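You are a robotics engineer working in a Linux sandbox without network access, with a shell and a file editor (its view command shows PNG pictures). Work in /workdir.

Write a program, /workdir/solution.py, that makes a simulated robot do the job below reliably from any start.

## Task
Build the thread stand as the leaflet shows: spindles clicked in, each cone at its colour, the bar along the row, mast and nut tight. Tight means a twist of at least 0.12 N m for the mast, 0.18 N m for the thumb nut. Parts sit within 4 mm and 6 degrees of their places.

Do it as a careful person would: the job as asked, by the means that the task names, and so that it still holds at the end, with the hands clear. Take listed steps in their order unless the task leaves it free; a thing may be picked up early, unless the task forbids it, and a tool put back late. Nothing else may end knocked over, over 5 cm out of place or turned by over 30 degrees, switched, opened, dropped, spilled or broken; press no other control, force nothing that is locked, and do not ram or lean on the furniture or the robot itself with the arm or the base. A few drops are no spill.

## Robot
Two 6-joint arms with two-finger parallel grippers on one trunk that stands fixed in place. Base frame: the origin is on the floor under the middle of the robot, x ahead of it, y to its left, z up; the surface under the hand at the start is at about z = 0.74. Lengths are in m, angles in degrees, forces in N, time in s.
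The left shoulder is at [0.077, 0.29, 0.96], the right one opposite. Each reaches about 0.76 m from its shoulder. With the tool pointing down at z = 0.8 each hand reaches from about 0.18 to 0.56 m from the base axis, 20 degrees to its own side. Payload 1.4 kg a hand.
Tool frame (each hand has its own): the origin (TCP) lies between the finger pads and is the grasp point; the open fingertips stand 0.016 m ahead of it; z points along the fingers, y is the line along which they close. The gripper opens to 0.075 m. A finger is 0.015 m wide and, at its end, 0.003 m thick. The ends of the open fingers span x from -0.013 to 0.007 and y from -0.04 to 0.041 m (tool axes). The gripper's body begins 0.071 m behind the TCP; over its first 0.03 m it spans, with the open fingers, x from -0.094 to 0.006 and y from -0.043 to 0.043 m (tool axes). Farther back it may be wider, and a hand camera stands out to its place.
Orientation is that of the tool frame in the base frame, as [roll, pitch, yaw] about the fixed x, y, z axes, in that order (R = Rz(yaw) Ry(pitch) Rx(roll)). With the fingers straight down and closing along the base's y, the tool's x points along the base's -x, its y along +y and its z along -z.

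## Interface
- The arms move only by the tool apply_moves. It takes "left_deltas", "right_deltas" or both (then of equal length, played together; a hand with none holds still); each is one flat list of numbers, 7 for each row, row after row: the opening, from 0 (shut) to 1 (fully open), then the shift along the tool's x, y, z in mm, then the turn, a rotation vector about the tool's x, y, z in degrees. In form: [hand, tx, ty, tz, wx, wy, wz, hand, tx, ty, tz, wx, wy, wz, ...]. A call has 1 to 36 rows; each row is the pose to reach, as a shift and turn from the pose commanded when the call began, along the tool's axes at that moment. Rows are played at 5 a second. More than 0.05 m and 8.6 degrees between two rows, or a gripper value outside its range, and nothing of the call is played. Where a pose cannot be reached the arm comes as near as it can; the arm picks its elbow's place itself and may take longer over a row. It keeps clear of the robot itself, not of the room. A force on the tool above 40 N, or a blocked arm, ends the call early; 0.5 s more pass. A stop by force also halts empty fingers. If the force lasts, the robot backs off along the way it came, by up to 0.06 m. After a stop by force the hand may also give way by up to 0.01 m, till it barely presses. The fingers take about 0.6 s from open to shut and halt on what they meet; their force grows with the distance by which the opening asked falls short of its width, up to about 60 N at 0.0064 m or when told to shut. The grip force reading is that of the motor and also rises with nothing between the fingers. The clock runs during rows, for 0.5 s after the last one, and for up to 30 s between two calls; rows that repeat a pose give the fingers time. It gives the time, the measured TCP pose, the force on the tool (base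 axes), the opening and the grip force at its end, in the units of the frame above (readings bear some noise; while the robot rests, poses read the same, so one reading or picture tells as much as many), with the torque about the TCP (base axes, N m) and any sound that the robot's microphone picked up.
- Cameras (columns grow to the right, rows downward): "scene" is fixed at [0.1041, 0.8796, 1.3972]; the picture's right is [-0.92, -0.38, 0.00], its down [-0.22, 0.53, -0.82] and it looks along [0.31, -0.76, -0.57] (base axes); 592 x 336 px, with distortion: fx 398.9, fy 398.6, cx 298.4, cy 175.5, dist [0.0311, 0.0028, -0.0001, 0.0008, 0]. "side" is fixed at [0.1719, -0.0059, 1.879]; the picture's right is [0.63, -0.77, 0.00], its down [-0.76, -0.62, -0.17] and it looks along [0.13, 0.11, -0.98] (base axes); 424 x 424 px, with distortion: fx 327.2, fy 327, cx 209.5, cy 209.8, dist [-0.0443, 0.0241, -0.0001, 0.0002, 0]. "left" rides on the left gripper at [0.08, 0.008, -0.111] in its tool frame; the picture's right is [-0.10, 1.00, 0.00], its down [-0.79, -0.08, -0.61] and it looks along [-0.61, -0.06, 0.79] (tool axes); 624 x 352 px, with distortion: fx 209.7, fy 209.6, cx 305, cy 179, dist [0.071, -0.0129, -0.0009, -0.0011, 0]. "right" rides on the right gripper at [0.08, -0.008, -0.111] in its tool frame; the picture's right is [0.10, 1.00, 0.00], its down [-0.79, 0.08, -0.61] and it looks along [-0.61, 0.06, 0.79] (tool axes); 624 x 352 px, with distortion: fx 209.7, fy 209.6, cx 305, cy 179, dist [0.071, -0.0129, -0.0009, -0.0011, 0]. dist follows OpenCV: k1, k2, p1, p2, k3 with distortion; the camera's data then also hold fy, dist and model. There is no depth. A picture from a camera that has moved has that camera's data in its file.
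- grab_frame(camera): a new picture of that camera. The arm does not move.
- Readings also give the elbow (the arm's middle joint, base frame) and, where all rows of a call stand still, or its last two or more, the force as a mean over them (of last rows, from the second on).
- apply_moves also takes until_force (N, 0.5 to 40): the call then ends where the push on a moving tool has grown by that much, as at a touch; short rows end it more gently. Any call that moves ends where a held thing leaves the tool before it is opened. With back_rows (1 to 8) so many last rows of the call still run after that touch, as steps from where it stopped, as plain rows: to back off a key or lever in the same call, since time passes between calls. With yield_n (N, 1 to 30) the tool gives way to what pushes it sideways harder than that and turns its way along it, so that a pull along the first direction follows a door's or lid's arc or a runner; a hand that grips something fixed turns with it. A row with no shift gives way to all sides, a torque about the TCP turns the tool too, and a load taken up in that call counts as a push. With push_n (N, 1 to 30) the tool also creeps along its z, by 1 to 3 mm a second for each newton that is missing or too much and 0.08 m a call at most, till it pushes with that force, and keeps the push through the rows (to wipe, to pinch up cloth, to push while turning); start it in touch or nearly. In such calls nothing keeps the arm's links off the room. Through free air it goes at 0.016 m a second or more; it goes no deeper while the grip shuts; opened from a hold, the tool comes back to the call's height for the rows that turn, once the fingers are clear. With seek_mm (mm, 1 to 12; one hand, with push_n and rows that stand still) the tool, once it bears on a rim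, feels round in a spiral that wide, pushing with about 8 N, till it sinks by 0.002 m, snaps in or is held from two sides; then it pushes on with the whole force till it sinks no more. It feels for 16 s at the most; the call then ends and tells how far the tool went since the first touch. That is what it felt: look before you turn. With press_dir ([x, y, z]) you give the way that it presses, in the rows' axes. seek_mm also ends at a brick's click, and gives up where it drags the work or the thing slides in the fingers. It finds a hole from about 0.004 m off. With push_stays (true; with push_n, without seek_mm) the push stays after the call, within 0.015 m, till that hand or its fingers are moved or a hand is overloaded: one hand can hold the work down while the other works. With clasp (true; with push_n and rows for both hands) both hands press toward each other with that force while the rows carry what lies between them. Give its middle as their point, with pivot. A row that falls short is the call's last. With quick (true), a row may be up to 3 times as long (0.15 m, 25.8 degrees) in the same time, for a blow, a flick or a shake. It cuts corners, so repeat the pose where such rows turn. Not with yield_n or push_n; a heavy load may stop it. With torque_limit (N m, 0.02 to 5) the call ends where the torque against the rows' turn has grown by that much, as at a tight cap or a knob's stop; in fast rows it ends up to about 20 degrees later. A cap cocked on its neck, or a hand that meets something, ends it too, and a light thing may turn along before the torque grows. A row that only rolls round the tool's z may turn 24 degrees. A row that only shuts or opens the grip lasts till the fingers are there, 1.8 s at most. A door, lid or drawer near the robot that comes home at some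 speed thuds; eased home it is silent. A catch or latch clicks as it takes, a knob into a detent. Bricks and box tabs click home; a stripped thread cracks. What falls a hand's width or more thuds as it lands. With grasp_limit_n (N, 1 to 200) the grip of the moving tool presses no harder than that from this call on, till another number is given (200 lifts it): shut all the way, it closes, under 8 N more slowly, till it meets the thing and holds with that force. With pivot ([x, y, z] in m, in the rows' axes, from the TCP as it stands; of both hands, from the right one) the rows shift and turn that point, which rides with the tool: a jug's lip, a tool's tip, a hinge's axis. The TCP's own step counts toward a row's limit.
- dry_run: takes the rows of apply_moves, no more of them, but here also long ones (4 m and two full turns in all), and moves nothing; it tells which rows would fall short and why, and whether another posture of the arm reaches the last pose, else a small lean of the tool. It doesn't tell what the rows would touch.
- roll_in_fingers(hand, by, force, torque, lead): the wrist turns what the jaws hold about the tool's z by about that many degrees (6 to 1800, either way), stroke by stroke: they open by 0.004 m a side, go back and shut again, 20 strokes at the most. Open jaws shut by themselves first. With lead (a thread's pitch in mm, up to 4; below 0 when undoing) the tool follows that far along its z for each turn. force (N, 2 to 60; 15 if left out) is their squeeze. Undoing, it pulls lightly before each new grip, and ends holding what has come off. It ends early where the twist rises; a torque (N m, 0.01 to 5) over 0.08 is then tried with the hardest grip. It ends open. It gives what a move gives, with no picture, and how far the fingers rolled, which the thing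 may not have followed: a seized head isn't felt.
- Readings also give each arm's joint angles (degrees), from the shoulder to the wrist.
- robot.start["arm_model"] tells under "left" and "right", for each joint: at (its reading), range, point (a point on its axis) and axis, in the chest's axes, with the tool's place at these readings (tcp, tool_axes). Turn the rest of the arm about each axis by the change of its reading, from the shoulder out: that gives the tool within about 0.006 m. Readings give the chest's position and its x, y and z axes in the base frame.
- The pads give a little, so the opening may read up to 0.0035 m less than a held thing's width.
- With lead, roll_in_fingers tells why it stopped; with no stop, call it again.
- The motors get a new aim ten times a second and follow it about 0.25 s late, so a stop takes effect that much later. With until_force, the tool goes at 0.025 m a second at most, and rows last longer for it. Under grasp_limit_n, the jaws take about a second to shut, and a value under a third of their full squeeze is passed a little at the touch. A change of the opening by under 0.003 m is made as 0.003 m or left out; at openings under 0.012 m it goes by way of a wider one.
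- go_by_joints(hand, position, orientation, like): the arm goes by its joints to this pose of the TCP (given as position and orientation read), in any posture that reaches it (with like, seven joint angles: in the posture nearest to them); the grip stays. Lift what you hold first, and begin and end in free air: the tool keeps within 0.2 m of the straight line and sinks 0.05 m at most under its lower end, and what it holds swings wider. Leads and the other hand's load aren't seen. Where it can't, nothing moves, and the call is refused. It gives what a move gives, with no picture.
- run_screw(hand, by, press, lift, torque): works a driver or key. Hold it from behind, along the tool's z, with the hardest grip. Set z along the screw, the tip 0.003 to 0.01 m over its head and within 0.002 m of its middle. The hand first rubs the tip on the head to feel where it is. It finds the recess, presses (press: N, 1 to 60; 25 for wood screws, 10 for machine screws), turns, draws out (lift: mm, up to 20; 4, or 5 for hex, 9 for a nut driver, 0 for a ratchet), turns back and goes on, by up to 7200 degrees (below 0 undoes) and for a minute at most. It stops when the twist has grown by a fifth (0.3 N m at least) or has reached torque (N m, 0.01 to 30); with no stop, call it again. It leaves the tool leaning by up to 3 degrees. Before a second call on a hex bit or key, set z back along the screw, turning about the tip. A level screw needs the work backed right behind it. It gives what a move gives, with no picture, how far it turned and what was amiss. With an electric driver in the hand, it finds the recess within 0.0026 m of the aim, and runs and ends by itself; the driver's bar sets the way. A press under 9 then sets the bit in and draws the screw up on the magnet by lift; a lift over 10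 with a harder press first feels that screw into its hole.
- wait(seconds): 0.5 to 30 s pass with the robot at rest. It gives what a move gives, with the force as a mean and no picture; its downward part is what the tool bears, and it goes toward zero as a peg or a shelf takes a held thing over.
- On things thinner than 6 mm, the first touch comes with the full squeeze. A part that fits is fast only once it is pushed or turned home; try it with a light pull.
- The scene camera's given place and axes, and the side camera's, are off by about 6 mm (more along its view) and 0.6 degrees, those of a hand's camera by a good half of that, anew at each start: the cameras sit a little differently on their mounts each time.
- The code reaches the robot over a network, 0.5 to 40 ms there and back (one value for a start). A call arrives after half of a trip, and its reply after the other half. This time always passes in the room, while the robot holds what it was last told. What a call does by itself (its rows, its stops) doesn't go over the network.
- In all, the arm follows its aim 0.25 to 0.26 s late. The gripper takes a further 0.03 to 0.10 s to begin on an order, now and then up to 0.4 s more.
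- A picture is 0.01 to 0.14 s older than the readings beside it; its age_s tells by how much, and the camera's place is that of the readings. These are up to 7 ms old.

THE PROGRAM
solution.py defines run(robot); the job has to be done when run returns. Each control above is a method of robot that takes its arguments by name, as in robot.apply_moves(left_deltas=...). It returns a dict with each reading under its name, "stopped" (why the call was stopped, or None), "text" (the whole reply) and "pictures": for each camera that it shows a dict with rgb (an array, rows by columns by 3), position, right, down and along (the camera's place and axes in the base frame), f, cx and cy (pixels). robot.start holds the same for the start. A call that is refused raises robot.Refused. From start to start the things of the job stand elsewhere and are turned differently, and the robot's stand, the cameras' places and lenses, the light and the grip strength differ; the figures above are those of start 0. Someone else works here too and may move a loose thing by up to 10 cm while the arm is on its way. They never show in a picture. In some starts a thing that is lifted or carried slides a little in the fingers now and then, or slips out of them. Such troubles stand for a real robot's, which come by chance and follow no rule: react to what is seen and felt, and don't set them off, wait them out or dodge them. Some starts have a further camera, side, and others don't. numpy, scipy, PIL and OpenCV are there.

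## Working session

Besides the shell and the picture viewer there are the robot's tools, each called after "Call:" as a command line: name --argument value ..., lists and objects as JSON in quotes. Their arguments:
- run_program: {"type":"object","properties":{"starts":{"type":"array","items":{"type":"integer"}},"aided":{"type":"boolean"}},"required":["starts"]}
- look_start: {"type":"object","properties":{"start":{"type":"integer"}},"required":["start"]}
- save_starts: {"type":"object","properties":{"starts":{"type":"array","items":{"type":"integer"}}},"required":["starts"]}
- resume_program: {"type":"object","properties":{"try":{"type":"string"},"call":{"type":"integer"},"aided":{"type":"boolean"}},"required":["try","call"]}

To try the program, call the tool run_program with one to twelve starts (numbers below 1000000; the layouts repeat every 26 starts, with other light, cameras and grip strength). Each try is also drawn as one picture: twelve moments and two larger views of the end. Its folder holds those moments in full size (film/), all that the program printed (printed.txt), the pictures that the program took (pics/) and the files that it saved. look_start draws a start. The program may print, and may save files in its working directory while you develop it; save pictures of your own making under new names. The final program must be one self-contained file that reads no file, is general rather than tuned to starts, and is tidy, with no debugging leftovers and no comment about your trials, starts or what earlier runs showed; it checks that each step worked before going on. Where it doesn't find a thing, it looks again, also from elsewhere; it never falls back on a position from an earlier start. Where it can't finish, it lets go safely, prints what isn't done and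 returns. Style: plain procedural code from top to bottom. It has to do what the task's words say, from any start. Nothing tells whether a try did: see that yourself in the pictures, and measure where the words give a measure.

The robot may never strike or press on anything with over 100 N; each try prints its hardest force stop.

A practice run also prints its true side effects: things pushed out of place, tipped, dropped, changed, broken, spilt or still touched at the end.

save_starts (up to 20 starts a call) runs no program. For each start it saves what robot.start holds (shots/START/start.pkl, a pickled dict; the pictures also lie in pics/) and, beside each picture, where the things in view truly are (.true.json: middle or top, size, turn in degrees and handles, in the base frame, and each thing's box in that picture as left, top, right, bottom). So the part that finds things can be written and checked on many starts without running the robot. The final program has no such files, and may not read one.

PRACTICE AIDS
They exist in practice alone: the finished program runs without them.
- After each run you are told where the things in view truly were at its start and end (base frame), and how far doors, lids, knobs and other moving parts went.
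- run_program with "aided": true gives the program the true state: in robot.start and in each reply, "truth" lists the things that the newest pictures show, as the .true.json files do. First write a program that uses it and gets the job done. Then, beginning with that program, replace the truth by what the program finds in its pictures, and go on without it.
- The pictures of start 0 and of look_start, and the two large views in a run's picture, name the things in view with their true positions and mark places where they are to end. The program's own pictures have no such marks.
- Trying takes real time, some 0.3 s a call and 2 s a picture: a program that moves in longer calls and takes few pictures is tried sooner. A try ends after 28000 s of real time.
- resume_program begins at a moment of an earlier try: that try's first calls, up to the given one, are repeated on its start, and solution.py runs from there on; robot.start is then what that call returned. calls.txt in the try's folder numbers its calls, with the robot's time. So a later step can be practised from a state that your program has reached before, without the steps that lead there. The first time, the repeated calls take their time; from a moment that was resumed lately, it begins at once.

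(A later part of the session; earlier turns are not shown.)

```bash
cd /workdir; cat src/b_kin.py src/c_motion.py
```

```text
# ---------------------------------------------------------------- kinematics

JOINTS = [0, 1, 3, 4, 5, 6]
FLEX = np.array([0, 0.11, 0.11, 0.55, 0.8, 0]) * DEG
LINK_MASS = [1.2, 1.0, 0.4, 0.4, 0.7]


def unit(v):
    return v / (np.linalg.norm(v, axis=-1, keepdims=True) + 1e-12)


def apply(R, v):
    return np.einsum('...ij,...j->...i', R, v)


def turn(vector):
    return Rotation.from_rotvec(vector).as_matrix()


def turn_between(R, target):
    return Rotation.from_matrix(target @ np.swapaxes(R, -1, -2)).as_rotvec()


def facing(yaw, pitch):
    """Tool axes with the jaws level, heading along yaw, the fingers raised from straight down by pitch."""
    yaw, pitch = np.broadcast_arrays(yaw, pitch)
    cy, sy, cp, sp = np.cos(yaw), np.sin(yaw), np.cos(pitch), np.sin(pitch)
    return np.stack([np.stack([-cy * cp, -sy * cp, -sp], -1), np.stack([-sy, cy, 0 * cy], -1),
                     np.stack([cy * sp, sy * sp, -cp], -1)], -1)


def chain(arm, q):
    """Tool place and axes, and each joint's axis and point, for one or many sets of joint angles."""
    q = np.asarray(q)
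    R = np.broadcast_to(np.eye(3), q.shape[:-1] + (3, 3))
    t = np.zeros(q.shape[:-1] + (3,))
    sine, versine = np.sin(q - arm.at)[..., None, None], 1 - np.cos(q - arm.at)[..., None, None]
    axes, points = [], []
    for j in range(6):
        axes.append(R @ arm.axis[j])
        points.append(R @ arm.point[j] + t)
        R = R @ (np.eye(3) + sine[..., j, :, :] * arm.skew[j] + versine[..., j, :, :] * arm.skew2[j])
        t = points[j] - R @ arm.point[j]
    return R @ arm.tcp + t, R @ arm.tool, np.stack(axes, -2), np.stack(points, -2)


def jacobian(place, axes, points):
    return np.swapaxes(np.concatenate([np.cross(axes, place[..., None, :] - points), axes], -1), -1, -2)


def sag(arm, q):
    """How far the joints bend beyond their readings under the arm's own weight."""
    p, R, axes, points = chain(arm, q)
    middles = [(points[..., 1, :] + points[..., 2, :]) / 2, (points[..., 2, :] + points[..., 3, :]) / 2,
               points[..., 4, :], points[..., 5, :], p + R @ [-0.04, 0, -0.1]]
    torque = np.zeros(np.shape(q))
    for k, (middle, mass) in enumerate(zip(middles, LINK_MASS)):
        lever = np.cross(middle[..., None, :] - points, -9.81 * mass * UP)
        torque[..., :k + 2] += (axes * lever).sum(-1)[..., :k + 2]
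    return FLEX * torque


def tool_pose(arm, q=None):
    """Where the tool truly is at these joint readings, by the calibrated model."""
    q = arm.q if q is None else q
    p, R, _, _ = chain(arm, q + arm.zero + sag(arm, q))
    return p + arm.shift, R


def solve(arm, place, R, seed=None):
    """Joint readings that truly put the tool at one or many poses, and which of them are within reach."""
    shape = np.broadcast_shapes(np.shape(place)[:-1], np.shape(R)[:-2])
    place = np.broadcast_to(place - arm.shift, shape + (3,)).reshape(-1, 3)
    R = np.broadcast_to(R, shape + (3, 3)).reshape(-1, 3, 3)
    if seed is None:
        wrist = place - 0.15 * R[:, :, 2] - arm.point[0]
        seed = np.tile(np.array([0, 30, 85, 45, 90, 0]) * DEG, (len(place), 1))
        seed[:, 0] = np.arctan2(wrist[:, 1], wrist[:, 0]) * np.sign(arm.axis[0, 2])
    else:
        seed = np.broadcast_to(seed + arm.zero, shape + (6,)).reshape(-1, 6)
    q = seed.copy()
    weight = np.array([1, 1, 1, 0.2, 0.2, 0.2])
    miss = np.ones(len(q))
    busy = np.arange(len(q))
    for _ in range(22):
        p, axes_now, axes, points = chain(arm, q[busy])
        error = np.concatenate([place[busy] - p, turn_between(axes_now, R[busy])], -1) * weight
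        miss[busy] = np.linalg.norm(error, axis=1)
        going = miss[busy] > 2e-5
        if not going.any():
            break
        J = (jacobian(p, axes, points) * weight[:, None])[going]
        Jt = np.swapaxes(J, 1, 2)
        step = np.linalg.solve(Jt @ J + 5e-5 * np.eye(6), Jt @ error[going][..., None])[..., 0]
        busy = busy[going]
        q[busy] += step * np.minimum(1, 0.5 / np.abs(step).max(1, keepdims=True))
        q[busy] = np.clip(q[busy], arm.low - 0.1, arm.high + 0.1)
    q = q - arm.zero
    q = q - sag(arm, q - sag(arm, q))
    ok = (miss < 2e-4) & (q > arm.low).all(1) & (q < arm.high).all(1)
    return q.reshape(shape + (6,)), ok.reshape(shape)


def make_arm(name):
    start = world.robot.start
    model = start['arm_model'][name]
    chest = np.array(start['chest position'])
    axis = unit(np.array(model['axis'], float)[JOINTS])
    skew = np.array([np.cross(np.eye(3), a) for a in axis])
    limits = np.array(model['range'])[JOINTS] * DEG
    left, _, right = np.linalg.svd(np.array(model['tool_axes']).T)
    arm = SimpleNamespace(
        name=name, at=np.array(model['at'])[JOINTS] * DEG, axis=axis, skew=skew, skew2=skew @ skew,
        point=np.array(model['point'])[JOINTS] + chest, tcp=np.array(model['tcp']) + chest, tool=left @ right,
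        low=limits[:, 0] + 5 * DEG, high=limits[:, 1] - 5 * DEG, zero=np.zeros(6), shift=np.zeros(3),
        lag=np.zeros((2, 6)), knack=np.zeros((2, 6)), opening=WIDEST, load=None, stance=None)
    arm.high[2] = min(arm.high[2], 170 * DEG)
    take_readings(arm, start)
    arm.aim = arm.q.copy()
    return arm


def take_readings(arm, reply):
    """Keeps the arm's readings; the joint angles are sharpened with the finer reading of the pose."""
    read = np.array(reply[arm.name + '_joint angles'])[JOINTS] * DEG
    R_read = Rotation.from_euler('xyz', reply[arm.name + '_orientation'], degrees=True).as_matrix()
    p, R, axes, points = chain(arm, read)
    J = jacobian(p, axes, points)
    weight = np.array([10, 10, 10, 1, 1, 1.0])
    error = np.r_[reply[arm.name + '_position'] - p, turn_between(R, R_read)]
    arm.q = read + np.linalg.lstsq(np.vstack([J * weight[:, None], np.eye(6)]),
                                   np.r_[error * weight, np.zeros(6)], rcond=None)[0]
    arm.wrench = np.r_[reply[arm.name + '_wrist_force'], reply[arm.name + '_moment']]
    arm.width = reply[arm.name + '_width']
    if arm.stance is None or np.abs(arm.q - arm.stance.q).max() > 0.03 * DEG or arm.width != arm.stance.width:
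        arm.stance = SimpleNamespace(arm=arm, q=arm.q, width=arm.width, play=np.zeros(6))


# ---------------------------------------------------------------- motion

FRICTION = np.array([0.55, 0.45, 1.12, 1.45, 1.05, 0.95]) * DEG
FRICTION_PER_SAG = np.array([0, 1.23, 0, 0, 0, 0])
BIAS = np.array([0, -0.2, -0.17, 0, 0, 0]) * DEG
STIFFNESS = np.array([80, 80, 80, 18, 18, 18.0])


def note(reply):
    for arm in world.arms:
        take_readings(arm, reply)
    world.heard += [sound for sound in ('snap', 'click') if sound in reply['text'].partition('heard')[2]]
    world.clock = reply['clock']  # DEV
    dev_reply(reply)  # DEV


def resync(arm):
    """Makes the commanded pose the measured one."""
    p, R, _, _ = chain(arm, arm.q)
    aim = arm.q.copy()
    try:
        note(world.robot.go_by_joints(
            hand=arm.name, position=p.tolist(), like=np.insert(aim / DEG, 2, 0).tolist(),
            orientation=Rotation.from_matrix(R).as_euler('xyz', degrees=True).tolist()))
        arm.aim = aim
    except world.robot.Refused as refusal:
        print(f'the {arm.name} arm keeps its aim: {refusal}')


def play(arm, commands, **limits):
    """Sends joint commands as rows of tool moves, with the fingers at arm.opening."""
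    commands = np.vstack([arm.aim, commands])
    p, R, _, _ = chain(arm, commands)
    counts = np.maximum(np.linalg.norm(np.diff(p, axis=0), axis=1) / 0.046,
                        np.linalg.norm(turn_between(R[:-1], R[1:]), axis=1) / (8.2 * DEG)).astype(int) + 1
    commands = np.vstack([np.linspace(a, b, n + 1)[1:] for a, b, n in zip(commands, commands[1:], counts)])
    for part in np.array_split(commands, (len(commands) + 35) // 36):
        p0, R0, _, _ = chain(arm, arm.aim)
        p, R, _, _ = chain(arm, part)
        rows = np.c_[np.full(len(part), np.clip(arm.opening / WIDEST, 0, 1)), (p - p0) @ R0 / MM,
                     Rotation.from_matrix(R0.T @ R).as_rotvec(degrees=True)]
        reply = world.robot.apply_moves(**{arm.name + '_deltas': rows.ravel().tolist()}, **limits)
        note(reply)
        arm.aim = part[-1]
        if reply['stopped'] or 'out of reach' in reply['text']:
            arm.aim = arm.q.copy() if reply['stopped'] else arm.aim
            resync(arm)
            raise Setback(reply['stopped'] or f'the {arm.name} arm fell short')


def leads(arm, q):
    """How far the command has to be from each joint to move it down, and to move it up."""
    friction = FRICTION + FRICTION_PER_SAG * np.abs(sag(arm, q))
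    return BIAS - friction + arm.lag[0], BIAS + friction + arm.lag[1]


def at_ease(arm, q):
    """The command under which the arm rests at q without pressing on anything."""
    return q + np.mean(leads(arm, q), axis=0)


def yield_under(arm, q, force):
    """How far the joints' springs have to be wound for the tool to exert this force."""
    p, _, axes, points = chain(arm, q)
    return force @ jacobian(p, axes, points)[..., :3, :] / STIFFNESS


def glide(arm, path, force=np.zeros(3), free=True, hold=2):
    """Follows a joint path with the command leading by each joint's friction, which free moves keep learning."""
    path = np.atleast_2d(path)
    steps = np.diff(np.vstack([arm.q, path]), axis=0)
    moving = np.abs(steps).sum(0) > 0.05 * DEG
    down, up = leads(arm, path)
    wound = yield_under(arm, path, force)
    commands = path + wound + np.where(moving, np.where(steps > 0, up, down), (down + up) / 2)
    play(arm, [commands[0] - steps[0], *commands] + [commands[-1]] * hold + [at_ease(arm, path[-1]) + wound[-1]])
    if free:
        joints = np.flatnonzero(moving)
        arm.lag[(steps[-1, joints] > 0).astype(int), joints] += 0.3 * (path[-1] - arm.q)[joints]
        arm.lag = np.clip(arm.lag, -0.8 * DEG, 0.8 * DEG)


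def follow(arm, place, R, **how):
    """Takes the tool through a row of nearby poses."""
    path, ok = solve(arm, place, R, arm.q)
    if not ok.all():
        raise Setback(f'the way is beyond the reach of the {arm.name} arm')
    glide(arm, path, **how)


def slide(arm, place, R, step=6 * MM, **how):
    """Moves the tool along a straight line."""
    p0, R0 = tool_pose(arm)
    swing = turn_between(R0, R)
    count = int(max(np.linalg.norm(place - p0), 0.1 * np.linalg.norm(swing)) / step) + 1
    share = np.linspace(0, 1, count + 1)[1:, None]
    follow(arm, p0 + (place - p0) * share, turn(swing * share) @ R0, **how)


def settle_at(arm, place, R, tolerance=1.2 * MM, step=6 * MM):
    """Slides to a pose in free air, and again while the readings are off."""
    for _ in range(4):
        slide(arm, place, R, step)
        if np.linalg.norm(tool_pose(arm)[0] - place) < tolerance:
            break


def nudge(arm, change):
    """Moves single joints by a little while friction holds the others, and learns how much lead that takes."""
    goal, sense = arm.q + change, np.sign(change)
    ways = (change > 0).astype(int), np.arange(6)
    down, up = leads(arm, arm.q)
    resting = at_ease(arm, goal)
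    play(arm, [resting + sense * ((up - down) / 2 + arm.knack[ways])] * 4 + [resting])
    short = sense * (goal - arm.q)
    stuck = short > 0.7 * np.abs(change)
    arm.knack[ways] += np.clip(0.4 * short, np.where(stuck, 0.07, -0.15) * DEG, 0.15 * DEG)
    arm.knack = np.clip(arm.knack, -0.8 * DEG, 0.8 * DEG)


def set_fingers(arm, opening, force=200):
    arm.opening = opening
    play(arm, [at_ease(arm, arm.q)] * (4 if force == 200 else 8), grasp_limit_n=force)


def move_through(arm, postures):
    """Goes from posture to posture, easing in and out of each."""
    path = []
    for a, b in zip([arm.q] + postures, postures):
        p, R, _, _ = chain(arm, np.linspace(a, b, 9))
        count = int(max(np.linalg.norm(np.diff(p, axis=0), axis=1).sum() / 0.028,
                        np.linalg.norm(turn_between(R[:-1], R[1:]), axis=1).sum() / (5 * DEG),
                        np.abs(b - a).max() / (5 * DEG))) + 2
        share = np.linspace(0, 1, count + 1)[1:, None]
        path.append(a + (b - a) * (share - 0.08 * np.sin(2 * np.pi * share)))
    glide(arm, np.vstack(path))
```

```bash
cd /workdir; cat src/d_room.py src/e_sight.py
```

```text
# ---------------------------------------------------------------- the things and the room they take

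SEATS = np.array([[-140, 5.2, 0], [-56, 5.2, 0], [56, 5.2, 0], [140, 5.2, 0]]) * MM
MIDDLE = np.array([0, 5.2, 0]) * MM
COLOURS = ['yellow', 'orange', 'teal', 'purple']


def solid(corners):
    corners = np.array(corners, float) * MM
    planes = np.unique(ConvexHull(corners).equations.round(7), axis=0)
    return SimpleNamespace(planes=planes, low=corners.min(0), high=corners.max(0))


def drum(r0, r1, z0, z1, x=0, y=0):
    return solid([(x + r * np.cos(a), y + r * np.sin(a), z)
                  for r, z in ((r0, z0), (r1, z1)) for a in np.arange(12) * 30 * DEG])


def block(x0, x1, y0, y1, z0, z1):
    return solid([(x, y, z) for x in (x0, x1) for y in (y0, y1) for z in (z0, z1)])


def finger(side, levels):
    return solid([(x, side * y, z) for z, back, thickness in levels for x in (6, back) for y in (0, thickness)])


def beads(a, b, radius, count):
    return np.c_[np.linspace(a, b, count), np.full(count, radius)] * MM


SOLIDS = {
    'base': [block(-180, 180, -50, 50, 0, 13)] + [drum(12, 12, 13, 28.5, x, 5.2) for x in (-140, -56, 0, 56, 140)],
    'rack': [block(-115, 115, -30, 30, 0, 22)],
    'rest': [block(-101, 101, -20, 20, 0, 12)],
    'spindle': [drum(3.5, 3.5, 0, 99), drum(6.3, 6.3, 13, 15)],
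    'mast': [drum(3.5, 3.5, 0, 11), drum(9.8, 9.8, 11, 18), drum(6, 6, 18, 185), drum(10.5, 10.5, 185, 211),
             drum(3, 3, 211, 230)],
    'dish': [drum(33, 33, 0, 4), drum(10, 10, 4, 15)],
    'adapter': [drum(18, 15, 0, 42)],
    'cone': [drum(30.5, 25, 8, 103), drum(18, 14.3, 0, 113)],
    'bar': [block(-158, 158, -9, 9, 0, 8)],
    'nut': [drum(6, 6, 0, 4), drum(12.2, 12.2, 4, 14)],
    'leaflet': [solid([(x, y, z) for x in (-220, 220) for y, z in ((0, 0), (110, 280), (300, 280), (300, 0))])],
    'zone': [block(0, 600, -900, 900, 0, 250), block(-250, 0, -900, 900, 0, 125)],
    'trunk': [block(-100, 150, -430, 430, 54, 114), block(-100, 150, -170, 170, 0, 54), block(-90, 30, -40, 40, 0, 1200),
              drum(42, 48, 114, 320, 62, 300), drum(42, 48, 114, 320, 62, -300)],
    'palm': [block(-96, 7, -43, 43, -86, -56), drum(29, 29, -240, -86, -44), block(-44, 106, -16, 16, -140, -112)],
    **{name: [finger(side, [(16, -6, 3), (-20, -41, 15)]), finger(side, [(-20, -41, 15), (-58, -96, 29)])]
       for name, side in (('finger+', 1), ('finger-', -1))}}
LOAD_BEADS = {
    'spindle': beads((0, 0, 6), (0, 0, 95), 7, 9),
    'mast': beads((0, 0, 9), (0, 0, 222), 10, 15),
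    'dish': np.vstack([beads((x, -y, 4), (x, y, 4), 9, 4) for x, y in ((-22, 13), (-8, 24), (8, 24), (22, 13))]),
    'adapter': beads((0, 0, 12), (0, 0, 30), 20, 2),
    'cone': beads((0, 0, 22), (0, 0, 88), 33, 4),
    'bar': beads((-152, 0, 4), (152, 0, 4), 11, 21),
    'nut': beads((0, 0, 7), (0, 0, 7), 13, 1)}
FINGER_BEADS = np.vstack([beads((6 - r, r, z), (back + r, r, z), r, count) for z, back, r, count in (
    (14, -7, 2, 3), (9, -12, 2.5, 3), (2, -18, 3.5, 3), (-6, -26, 5, 3), (-15, -36, 6.5, 3), (-25, -48, 9, 3),
    (-36, -63, 12, 3), (-50, -88, 14.5, 4))])
HAND_BEADS = np.vstack([beads((-81, y, -71), (-8, y, -71), 16, 5) for y in (-28, 0, 28)] + [
    beads((-83, -25, -96), (-83, 25, -96), 16, 3), beads((-44, 0, -105), (-44, 0, -200), 33, 5),
    beads((0, 0, -124), (70, 0, -124), 13, 5), beads((90, 0, -124), (90, 0, -124), 22, 1)])
# What the controller keeps off the robot's body: the fully open hand with a margin.
GUARD_BEADS = np.vstack([beads(a, b, 15, count) * [1, side, 1, 1] for side in (1, -1) for a, b, count in (
    ((5, 40, 14), (5, 45, -11), 3), ((5, 45, -11), (5, 62, -57), 4), ((-8, 40, 14), (-92, 62, -57), 9),
    ((5, 62, -57), (-92, 62, -57), 6), ((5, 62, -70), (-92, 62, -70), 6))] + [beads((0, 0, -124), (87, 0, -124), 31, 5)])


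def make_thing(kind, place, R=np.eye(3), parent=None, colour=None):
    """A thing has its pose in its parent's axes: those of the room, of another thing or of an arm's tool."""
    return SimpleNamespace(kind=kind, colour=colour, parent=parent, place=np.array(place, float), R=R,
                           pivot=np.zeros(3), slack=np.zeros(6), bias=np.zeros(1),
                           seat=None, spot=None, tries=0, dips=0, entered=False, fast=False, home=False)


def lever(point, axes):
    """The twists of shifts along these axes and of turns about them through a point."""
    return np.block([[axes, np.cross(point, axes.T).T], [np.zeros((3, 3)), axes]])


def frame(thing, stances=None):
    """A thing's place and axes in the room, and for each adjustable vector the twists by which it moves the thing."""
    if thing is None:
        return np.zeros(3), np.eye(3), []
    if hasattr(thing, 'stance'):
        stance = stances[thing.name] if stances else thing.stance
        p, R, axes, points = chain(thing, stance.q + stance.play + thing.zero + sag(thing, stance.q))
        joints = np.vstack([np.cross(points + thing.shift, axes).T, axes.T])
        return p + thing.shift, R, [(stance.play, joints), (thing.zero, joints), (thing.shift, np.eye(6, 3))]
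    p, R, levers = frame(thing.parent, stances)
    pivot = p + R @ (thing.place + thing.R @ thing.pivot)
    R = R @ thing.R
    turned = R @ turn(thing.slack[3:])
    return pivot + R @ thing.slack[:3] - turned @ thing.pivot, turned, levers + [(thing.slack, lever(pivot, R))]


def place_of(thing):
    return frame(thing)[0]


def yaw_of(R):
    return np.arctan2(R[1, 0] - R[0, 1], R[0, 0] + R[1, 1])


def put(thing, place, R, parent=None):
    """Sets a thing's pose, given in the room's axes, and what carries it from now on."""
    p0, R0, _ = frame(parent)
    thing.parent, thing.place, thing.R = parent, R0.T @ (place - p0), R0.T @ R
    thing.slack[:] = 0


def things_of(kind):
    return [thing for thing in world.things if thing.kind == kind]


def forget(thing):
    world.things = [other for other in world.things if other is not thing]


def other_arm(arm):
    return world.arms[arm is world.arms[0]]


def arm_beads(arm, q, width, load=None):
    """Spheres that cover the hand, its load and the arm, the upper arm last: centres (n, m, 3) and radii (m)."""
    p, R, _, points = chain(arm, q + arm.zero + sag(arm, q))
    p, points = p + arm.shift, points + arm.shift
    jaw = FINGER_BEADS + [0, width / 2, 0, 0]
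    local = [jaw, jaw * [1, -1, 1, 1], HAND_BEADS]
    if load is not None:
        (p_load, R_load, _), (p_tool, R_tool, _) = frame(load), frame(arm)
        own = LOAD_BEADS[load.kind]
        local.append(np.c_[(own[:, :3] @ R_load.T + p_load - p_tool) @ R_tool, own[:, 3]])
    local = np.vstack(local)
    centres, radii = [p[:, None] + local[:, :3] @ np.swapaxes(R, 1, 2)], [local[:, 3]]
    wrist = p + R @ [-0.044, 0, -0.166]
    for a, b, radius, count in ((wrist, wrist + 1.6 * (points[:, 4] - wrist), 0.036, 3),
                                (points[:, 4], points[:, 3], 0.042, 3), (points[:, 3], points[:, 2], 0.045, 7),
                                (points[:, 2], points[:, 1], 0.045, 6)):
        centres.append(np.linspace(a, b, count, axis=1))
        radii.append(np.full(count, radius))
    return np.concatenate(centres, 1), np.concatenate(radii)


def gaps_to(thing, centres, radii):
    """How far each sphere is from a thing, up to 0.05 m."""
    p, R, _ = frame(thing)
    gaps = np.full(centres.shape[:-1], 0.05)
    radii = np.broadcast_to(radii, gaps.shape)
    solids = SOLIDS[thing.kind]
    low, high = np.min([s.low for s in solids], 0), np.max([s.high for s in solids], 0)
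    middle, half = p + R @ (low + high) / 2, np.abs(R) @ (high - low) / 2 + 0.04
    near = np.abs(centres[..., 2] - middle[2]) < half[2] + radii
    near[near] = (np.abs(centres[near] - middle) < half + radii[near][:, None]).all(1)
    local = (centres[near] - p) @ R
    gaps[near] = np.min([(local @ s.planes[:, :3].T + s.planes[:, 3]).max(1) for s in solids], 0) - radii[near]
    return gaps


def clearance(arm, q, width, load=None, ignore=(), mind_other=True):
    """The smallest gap between the arm and anything else, for each of these postures."""
    centres, radii = arm_beads(arm, q, width, load)
    upper = centres[:, -6:]
    gaps = np.full(centres.shape[:2], 0.05)
    if mind_other:
        other = other_arm(arm)
        theirs, their_radii = arm_beads(other, other.q[None], other.width, other.load)
        distance, index = cKDTree(theirs[0]).query(centres, distance_upper_bound=0.17)
        gaps = np.minimum(gaps, distance - np.append(their_radii, 0)[index] - radii - 0.025)
    gaps, centres, radii = np.minimum(gaps[:, :-6], gaps[:, -6:].min(1, keepdims=True)), centres[:, :-6], radii[:-6]
    gaps = np.minimum(gaps, centres[..., 2] - radii - TABLE + 10 * MM * (radii < 4 * MM))
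    gaps = np.minimum(gaps, gaps_to(world.trunk, centres, radii + 4 * MM))
    for thing in world.things:
        if thing is not arm.load and not any(thing is skipped for skipped in ignore):
            gaps = np.minimum(gaps, gaps_to(thing, centres, radii))
    camera = centres[:, 2 * len(FINGER_BEADS) + len(HAND_BEADS) - 1, None]
    p, R, _, _ = chain(arm, q)
    guarded = gaps_to(world.trunk, p[:, None] + GUARD_BEADS[:, :3] @ np.swapaxes(R, 1, 2), GUARD_BEADS[:, 3])
    return np.min([gaps.min(1), guarded.min(1), np.linalg.norm(upper - camera, axis=2).min(1) - 0.08], 0)


def bearing(arm, place):
    """The heading from the arm's foot to a place."""
    return np.arctan2(place[..., 1] - arm.point[0, 1], place[..., 0] - arm.point[0, 0])


def wrist_is_safe(q):
    return np.abs(q[..., 4] - 90 * DEG) < 70 * DEG


def find_route(arm, goal, width, margin):
    """The shortest chain of postures to the goal that keeps a margin, checked lazily on a random roadmap."""
    ends = np.array([arm.q, goal])
    p, R = tool_pose(arm, ends)
    draw = world.random.uniform
    count = 160
    heading = draw(bearing(arm, p).min() - 0.4, bearing(arm, p).max() + 0.4, count)
    spots = arm.point[0] + np.c_[np.cos(heading), np.sin(heading), np.zeros(count)] * draw(0.22, 0.58, (count, 1))
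    spots[:, 2] = draw(0.9, 1.17, count)
    axes = facing(heading + draw(-0.9, 0.9, count), draw(0.1, 1.0, count))
    side = np.arange(count // 2) % 2
    spots[:len(side)] = p[side] + draw([-0.06, -0.06, 0], [0.06, 0.06, 0.16], (len(side), 3))
    axes[:len(side)] = turn(draw(-0.25, 0.25, (len(side), 3))) @ R[side]
    nodes, ok = solve(arm, spots, axes)
    nodes = nodes[ok & wrist_is_safe(nodes)]
    nodes = np.vstack([ends, nodes[clearance(arm, nodes, width, arm.load) > margin]])
    lengths = np.linalg.norm((nodes[:, None] - nodes) * [0.5, 0.5, 0.35, 0.22, 0.22, 0.15], axis=2)
    costs = lengths + 0.08
    end_gaps = clearance(arm, ends, width, arm.load)
    proven = set()
    for _ in range(250):
        total, before = dijkstra(costs, indices=0, return_predecessors=True)
        if not np.isfinite(total[1]):
            break
        route = [1]
        while route[0] != 0:
            route.insert(0, before[route[0]])
        for a, b in zip(route, route[1:]):
            if (a, b) not in proven:
                path = np.linspace(nodes[a], nodes[b], int(lengths[a, b] / 0.008) + 3)
                away = np.linalg.norm(tool_pose(arm, path)[0][:, None] - p, axis=2)
                needed = np.minimum(margin, (end_gaps - 2 * MM + 0.15 * away).min(1))
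                if (clearance(arm, path, width, arm.load) < needed).any():
                    costs[a, b] = costs[b, a] = 0
                    break
                proven.add((a, b))
        else:
            return list(nodes[route[1:]])
    return None


def travel(arm, goal, opening=None):
    """Goes to a posture round everything that is known."""
    arm.opening = arm.opening if opening is None else opening
    for margin in (0.028, 0.02, 0.013, 0.008):
        route = find_route(arm, goal, max(arm.width, arm.opening), margin)
        if route:
            return move_through(arm, route)
    raise Setback(f'the {arm.name} arm finds no free way')


def park(arm):
    """Takes the arm up and out to its own side."""
    side = np.sign(arm.point[0, 1])
    goal, _ = solve(arm, np.array([0.2, 0.58 * side, 1.09]), facing(60 * DEG * side, 25 * DEG))
    if np.abs(goal - arm.q).max() > 5 * DEG:
        travel(arm, goal)
        resync(arm)


# ---------------------------------------------------------------- pictures, and fitting outlines to them

PLAY = np.array([0.15, 0.05, 0.05, 0.08, 0.2, 0.2]) * DEG
FINGER_EDGE = np.array([(-37.4, 1.3, -20), (-7.1, -0.1, 14.2), (4.6, 0.3, 16.2), (5.7, 2.6, 15.7), (5.8, 7.5, -11.8),
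                        (5.9, 17, -35)]) * MM

# How red, green and blue step up from outside an edge to inside it; all zero where either way is possible.
STEPS = {'any': (0, 0, 0), 'dark': (-0.35, -0.35, -0.3), 'bright': (0.3, 0.3, 0.4), 'plate': (1, 0, -0.3),
         'wood': (1, 0, -0.8), 'brass': (0.6, 0.4, -1), 'yellow': (0.5, 0.5, -1), 'orange': (1, -0.5, -0.5),
         'teal': (-1, 0.5, 0.5), 'purple': (0.5, -1.2, 0.7)}
LABEL_STEPS = [(0.2, 0.2, -1), (0.5, -0.2, -0.8), (-1, 0, 0), (0, -1, 0)]

# Flat rectangles: step, middle x and y, half length, half width, height.
RECTANGLES = {
    'base': [(STEPS['plate'], 0, 0, 179.2, 49.6, 13)] + [
        (step, x, -39.3, 17.85, 6.85, 13) for step, x in zip(LABEL_STEPS, (-140, -56, 56, 140))],
    'rack': [(STEPS['wood'], 0, 0, 115, 30, 22)],
    'bar': [(STEPS['bright'], 0, 0, 158, 9, 8)]}
# Round bodies: step, radius and height below, radius and height above, which ends show, middle x and y.
ROUNDS = {
    'base': [('dark', 3.85, 28.5, 3.85, 28.5, 'both', x, 5.2) for x in (-140, -56, 0, 56, 140)],
    'bar': [('dark', 3.5, 8, 3.5, 8, 'both', 0, 0)] + [('dark', 2, 8.5, 2, 8.5, 'both', x, 0) for x in (-140, -56, 56, 140)],
    'spindle': [('any', 3.5, 18, 3.5, 96.5, 'top', 0, 0), ('any', 6.3, 15, 6.3, 15, 'both', 0, 0),
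                ('any', 3.6, 0.3, 3.6, 10, 'foot', 0, 0)],
    'mast': [('dark', 10.5, 185, 10.5, 211, 'both', 0, 0), ('any', 6, 24, 6, 180, '', 0, 0),
             ('any', 3, 215, 3, 229.5, 'top', 0, 0), ('any', 9.8, 11, 9.8, 17.8, 'both', 0, 0),
             ('any', 3.5, 0.3, 3.5, 9.5, 'foot', 0, 0)],
    'dish': [('dark', 33, 0, 33, 4, 'both', 0, 0)],
    'adapter': [('any', 17.5, 0, 14.5, 42, 'both', 0, 0), ('dark', 4, 42, 4, 42, 'both', 0, 0)],
    'cone': [('colour', 30.5, 8, 25, 103, 'both', 0, 0), ('dark', 12.3, 113, 12.3, 113, 'both', 0, 0)],
    'nut': [('brass', 12.2, 4, 12.2, 14, 'both', 0, 0)]}


def mount_camera(arm):
    picture = world.robot.start['pictures'][arm.name]
    p, R, _, _ = chain(arm, arm.q)
    left, _, right = np.linalg.svd(np.array([picture['right'], picture['down'], picture['along']]).T)
    arm.camera = make_thing('camera', R.T @ (picture['position'] - p), R.T @ left @ right, arm)
    arm.focal = np.array([picture['f'], picture.get('fy', picture['f'])])
    arm.centre = np.array([picture['cx'], picture['cy']])
    arm.dist = np.array(picture.get('dist', np.zeros(5)))
    arm.gain = np.ones(3) / 150


def stances_now():
    return {arm.name: arm.stance for arm in world.arms}


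def look(arm):
    reply = world.robot.grab_frame(camera=arm.name)
    view = SimpleNamespace(arm=arm, rgb=reply['pictures'][arm.name]['rgb'], stances=stances_now())
    dev_look(view, reply)  # DEV
    return view


def image_of(view):
    """The picture with the light and the colour cast evened out."""
    return (view.rgb * view.arm.gain).astype(np.float32)


def project(arm, points):
    """Pixels of points given in the camera's axes."""
    x, y = np.moveaxis(points[..., :2] / np.maximum(points[..., 2:], 0.2 * np.linalg.norm(points, axis=-1, keepdims=True)), -1, 0)
    k1, k2, p1, p2, _ = arm.dist
    r2 = np.minimum(x * x + y * y, 3.5)
    k = 1 + k1 * r2 + k2 * r2 * r2
    return np.stack([x * k + 2 * p1 * x * y + p2 * (r2 + 2 * x * x),
                     y * k + p1 * (r2 + 2 * y * y) + 2 * p2 * x * y], -1) * arm.focal + arm.centre


def sample(image, pixels):
    return cv2.remap(image, pixels.astype(np.float32), None, cv2.INTER_LINEAR, borderMode=cv2.BORDER_REPLICATE)


def edge_piece(points, inside, step, eye):
    """Resamples a polyline every few pixels: rows of point, direction, a point inside the shape, colour step, weight."""
    along = np.r_[0, np.cumsum(np.linalg.norm(np.diff(unit(points - eye), axis=0), axis=1))]
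    count = int(np.clip(along[-1] / 0.016, 2, 36))
    at = (np.arange(count) + 0.5)[:, None] / count * along[-1] + [-1e-4, 1e-4]
    before, after = np.stack([np.interp(at.T, along, column) for column in points.T], -1)
    return np.hstack([(before + after) / 2, unit(after - before), np.tile([*inside, *step, 1 / (1 + 0.1 * count)], (count, 1))])


def outline(thing, eye):
    """The edges that a thing shows to an eye, both in the thing's own axes."""
    pieces = []
    if thing.kind.startswith('finger'):
        edge = FINGER_EDGE * [1, 1 if thing.kind == 'finger+' else -1, 1]
        pieces += [edge_piece(edge[i:i + 2], edge[[0, 2, 5]].mean(0), STEPS['dark'], eye) for i in range(5)]
    for step, *size in RECTANGLES.get(thing.kind, []):
        x, y, length, width, z = np.array(size) * MM
        corners = [x, y, z] + np.array([[-1, -1, 0], [1, -1, 0], [1, 1, 0], [-1, 1, 0], [-1, -1, 0]]) * [length, width, 0]
        pieces += [edge_piece(np.linspace(a, b, 12), (x, y, z), step, eye) for a, b in zip(corners, corners[1:])]
    for step, r0, z0, r1, z1, ends, x, y in ROUNDS.get(thing.kind, []):
        step = STEPS[thing.colour if step == 'colour' else step]
        r0, z0, r1, z1, x, y = np.array([r0, z0, r1, z1, x, y]) * MM
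        heading = np.arctan2(eye[1] - y, eye[0] - x)
        radius_at_eye = r0 + (r1 - r0) * (eye[2] - z0) / max(z1 - z0, MM)
        half = np.arccos(np.clip(radius_at_eye / np.hypot(eye[0] - x, eye[1] - y), -0.95, 0.95))
        near, far = heading + np.linspace(-half, half, 17), heading + np.linspace(half, 2 * np.pi - half, 17)
        foot, top = (np.c_[x + r * np.cos(a), y + r * np.sin(a), np.full(17, z)] for r, z, a in (
            (r0, z0, near if eye[2] > z0 else far), (r1, z1, far if eye[2] > z1 else near)))
        lines = [foot] * (ends in ('foot', 'both')) + [top] * (ends in ('top', 'both'))
        if z1 - z0 > 5 * MM:
            lines += [np.linspace([x + r0 * np.cos(a), y + r0 * np.sin(a), z0],
                                  [x + r1 * np.cos(a), y + r1 * np.sin(a), z1], 12) for a in near[[0, -1]]]
        pieces += [edge_piece(line, (x, y, (z0 + z1) / 2), step, eye) for line in lines]
    return np.vstack(pieces)


def fingers_of(arm, width):
    return [make_thing(kind, [0, side * width / 2, 0], parent=arm) for kind, side in (('finger+', 1), ('finger-', -1))]


def screens(arm, stances):
    """All that may stand in the way of this arm's camera, with its pose at these stances."""
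    things = [thing for thing in world.things if thing.kind not in ('zone', 'leaflet')]
    things.append(make_thing('palm', np.zeros(3), parent=other_arm(arm)))
    for each in world.arms:
        things += fingers_of(each, stances[each.name].width)
    return [(thing, *frame(thing, stances)[:2]) for thing in things]


def hidden(points, eye, blockers, owner=None):
    """Which points cannot be seen from the eye; the thing that they belong to counts a little smaller."""
    covered = np.zeros(len(points), bool)
    stop = 1 - 6 * MM / np.linalg.norm(points - eye, axis=1)
    for thing, p, R in blockers:
        origin, rays = (eye - p) @ R, (points - eye) @ R
        margin = -0.8 * MM if thing is owner else 1.2 * MM
        for shape in SOLIDS[thing.kind]:
            rate = rays @ shape.planes[:, :3].T + 1e-12
            crossing = (margin - shape.planes[:, 3] - shape.planes[:, :3] @ origin) / rate
            covered |= np.where(rate < 0, crossing, 0).max(1) < np.minimum(np.where(rate > 0, crossing, 1).min(1), stop)
    return covered


def visible_edges(view, thing, blockers):
    """A thing's edges in a picture: pixel, outward normal, colour step, and how twists shift them along the normal."""
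    eye, axes, camera_levers = frame(view.arm.camera, view.stances)
    p, R, levers = frame(thing, view.stances)
    edges = outline(thing, (eye - p) @ R)
    points = edges[:, :3] @ R.T + p
    seen = (points - eye) @ axes
    pixels = project(view.arm, seen)
    ok = (pixels > 3).all(1) & (pixels < np.array(view.rgb.shape[1::-1]) - 4).all(1) & (seen[:, 2] > 0.03)
    if not thing.kind.startswith('finger'):
        ok[ok] = ~hidden(points[ok], eye, blockers, thing)
    edges, points, seen, pixels = edges[ok], points[ok], seen[ok], pixels[ok]
    slopes = (project(view.arm, seen[:, None] + 1e-5 * axes) - pixels[:, None]) / 1e-5
    normals = unit(np.einsum('nk,nkp->np', edges[:, 3:6] @ R.T, slopes))[:, ::-1] * [1, -1]
    pull = np.einsum('nkp,np->nk', slopes, normals)
    outward = np.sign((pull * ((edges[:, :3] - edges[:, 6:9]) @ R.T)).sum(1))[:, None]
    pull = pull * outward
    return SimpleNamespace(view=view, thing=thing, pixels=pixels, normals=normals * outward, steps=edges[:, 9:12],
                           weights=edges[:, 12], plain=ok.sum() > min(30, len(ok) / 3), rows=np.c_[pull, np.cross(points, pull)],
                           levers=levers + [(vector, -twists) for vector, twists in camera_levers])


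def contrast(change, steps):
    signed = np.einsum('nsc,nc->ns', change, steps)
    return np.where(steps.any(1)[:, None], signed, 0.6 * np.linalg.norm(change, axis=2))


def nearest_edges(image, edges, reach):
    """How far along its normal each edge truly lies, and how sure that is."""
    places = np.arange(-reach - 1.5, reach + 1.51, 0.5)
    line = edges.pixels[:, None] + edges.normals[:, None] * places[:, None]
    across = edges.normals[:, None, ::-1] * [0.8, -0.8]
    colours = (sample(image, line - across) + sample(image, line) + sample(image, line + across)) / 3
    strength = contrast((colours[:, :-4] + colours[:, 1:-3] - colours[:, 3:-1] - colours[:, 4:]) / 2, edges.steps)
    middle = strength[:, 1:-1]
    peak = (middle >= strength[:, :-2]) & (middle > strength[:, 2:])
    best = np.argmax(peak * np.sqrt(np.clip(middle, 0, 0.4)) * (1 - 0.5 * (places[3:-3] / reach) ** 2), axis=1)
    row = np.arange(len(best))
    a, b, c = (strength[row, best + k] for k in range(3))
    offset = places[3:-3][best] + 0.25 * (c - a) / np.maximum(2 * b - a - c, 1e-6)
    sureness = peak[row, best] * np.clip((b - 0.02) / 0.06, 0, 1)
    return np.where(sureness > 0, offset, 0), sureness


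def best_shift(image, group, reach):
    """The shift in the picture that lays these edges on the most contrast."""
    pixels, normals, steps = (np.vstack([getattr(edges, name) for edges in group]) for name in ('pixels', 'normals', 'steps'))
    stride, gap = (1, 1.2) if reach < 20 else (2, 2)
    shifts = np.mgrid[-reach:reach + 1:stride, -reach:reach + 1:stride].reshape(2, -1).T
    moved = pixels[:, None] + shifts
    change = sample(image, moved - gap * normals[:, None]) - sample(image, moved + gap * normals[:, None])
    score = np.sqrt(np.clip(contrast(change, steps) - 0.02, 0, 0.25)).sum(0)
    return shifts[np.argmax(score * (1 - 0.12 * (shifts ** 2).sum(1) / reach ** 2))]


def root_of(thing):
    return root_of(thing.parent) if hasattr(thing.parent, 'kind') else thing


def fit(sightings, free, reaches=(12, 4, 2.5, 1.5, 1.5)):
    """Adjusts the free vectors, each given with its doubt, till the things' outlines lie on the pictures' edges.

    sightings are pairs of a view and the things to look for in it. A reach over 6 pixels shifts whole outlines.
    Returns the edges, each with how well the picture bears it out.
    """
    if len(reaches) > 3 or len(free) > 1: dev_snapshot('fit', sightings, free, reaches)  # DEV
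    free = list({id(vector): (vector, doubt) for vector, doubt in free}.values())
    ends = np.cumsum([0] + [len(vector) for vector, _ in free])
    columns = {id(vector): slice(a, b) for (vector, _), a, b in zip(free, ends, ends[1:])}
    firmness = 1 / np.concatenate([np.broadcast_to(doubt, len(vector)) for vector, doubt in free]) ** 2
    images = [image_of(view) for view, _ in sightings]
    for reach in reaches:
        found = []
        for (view, things), image in zip(sightings, images):
            blockers = screens(view.arm, view.stances)
            seen = [edges for edges in (visible_edges(view, thing, blockers) for thing in things) if len(edges.pixels)]
            shifts = {}
            for edges in seen:
                root = root_of(edges.thing)
                if reach <= 6:
                    edges.offset, edges.sureness = nearest_edges(image, edges, reach)
                    continue
                if id(root) not in shifts:
                    shifts[id(root)] = best_shift(image, [e for e in seen if root_of(e.thing) is root], reach)
                edges.offset, edges.sureness = edges.normals @ shifts[id(root)], np.full(len(edges.pixels), 0.03)
            found += seen
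        if not found:
            return []
        for edges in found:
            edges.offset = edges.offset - edges.thing.bias[0]
            edges.slopes = np.zeros((len(edges.rows), ends[-1]))
            for vector, effect in [(v, edges.rows @ twists) for v, twists in edges.levers] + [(edges.thing.bias, 1.0)]:
                if id(vector) in columns:
                    edges.slopes[:, columns[id(vector)]] += effect
        slopes = np.vstack([edges.slopes for edges in found])
        offsets = np.concatenate([edges.offset for edges in found])
        sureness = np.concatenate([edges.sureness * edges.weights for edges in found])
        now = np.concatenate([vector for vector, _ in free])
        change = np.zeros(len(now))
        for spread in np.array([2, 1, 0.5, 0.3, 0.3]) * reach:
            weighted = slopes.T * (sureness / 0.7 ** 2 / (1 + ((offsets - slopes @ change) / spread) ** 2))
            change = np.linalg.solve(weighted @ slopes + np.diag(firmness), weighted @ offsets - firmness * now)
        for vector, _ in free:
            vector += change[columns[id(vector)]]
    for edges in found:
        edges.borne = edges.sureness * (np.abs(edges.offset - edges.slopes @ change) < 0.8)
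    return found


def support(found, thing, view=None):
    """The share of a thing's visible outline that the pictures bear out."""
    borne = [edges.borne for edges in found if edges.thing is thing and (view is None or edges.view is view)]
    return sum(b.sum() for b in borne) / (sum(len(b) for b in borne) + 6)


def best_support(found, thing, views):
    """The support for a thing in the best of these pictures; nan if it is hidden in all of them."""
    return max((support(found, thing, edges.view) for edges in found
                if edges.thing is thing and edges.plain and any(edges.view is view for view in views)), default=np.nan)
```

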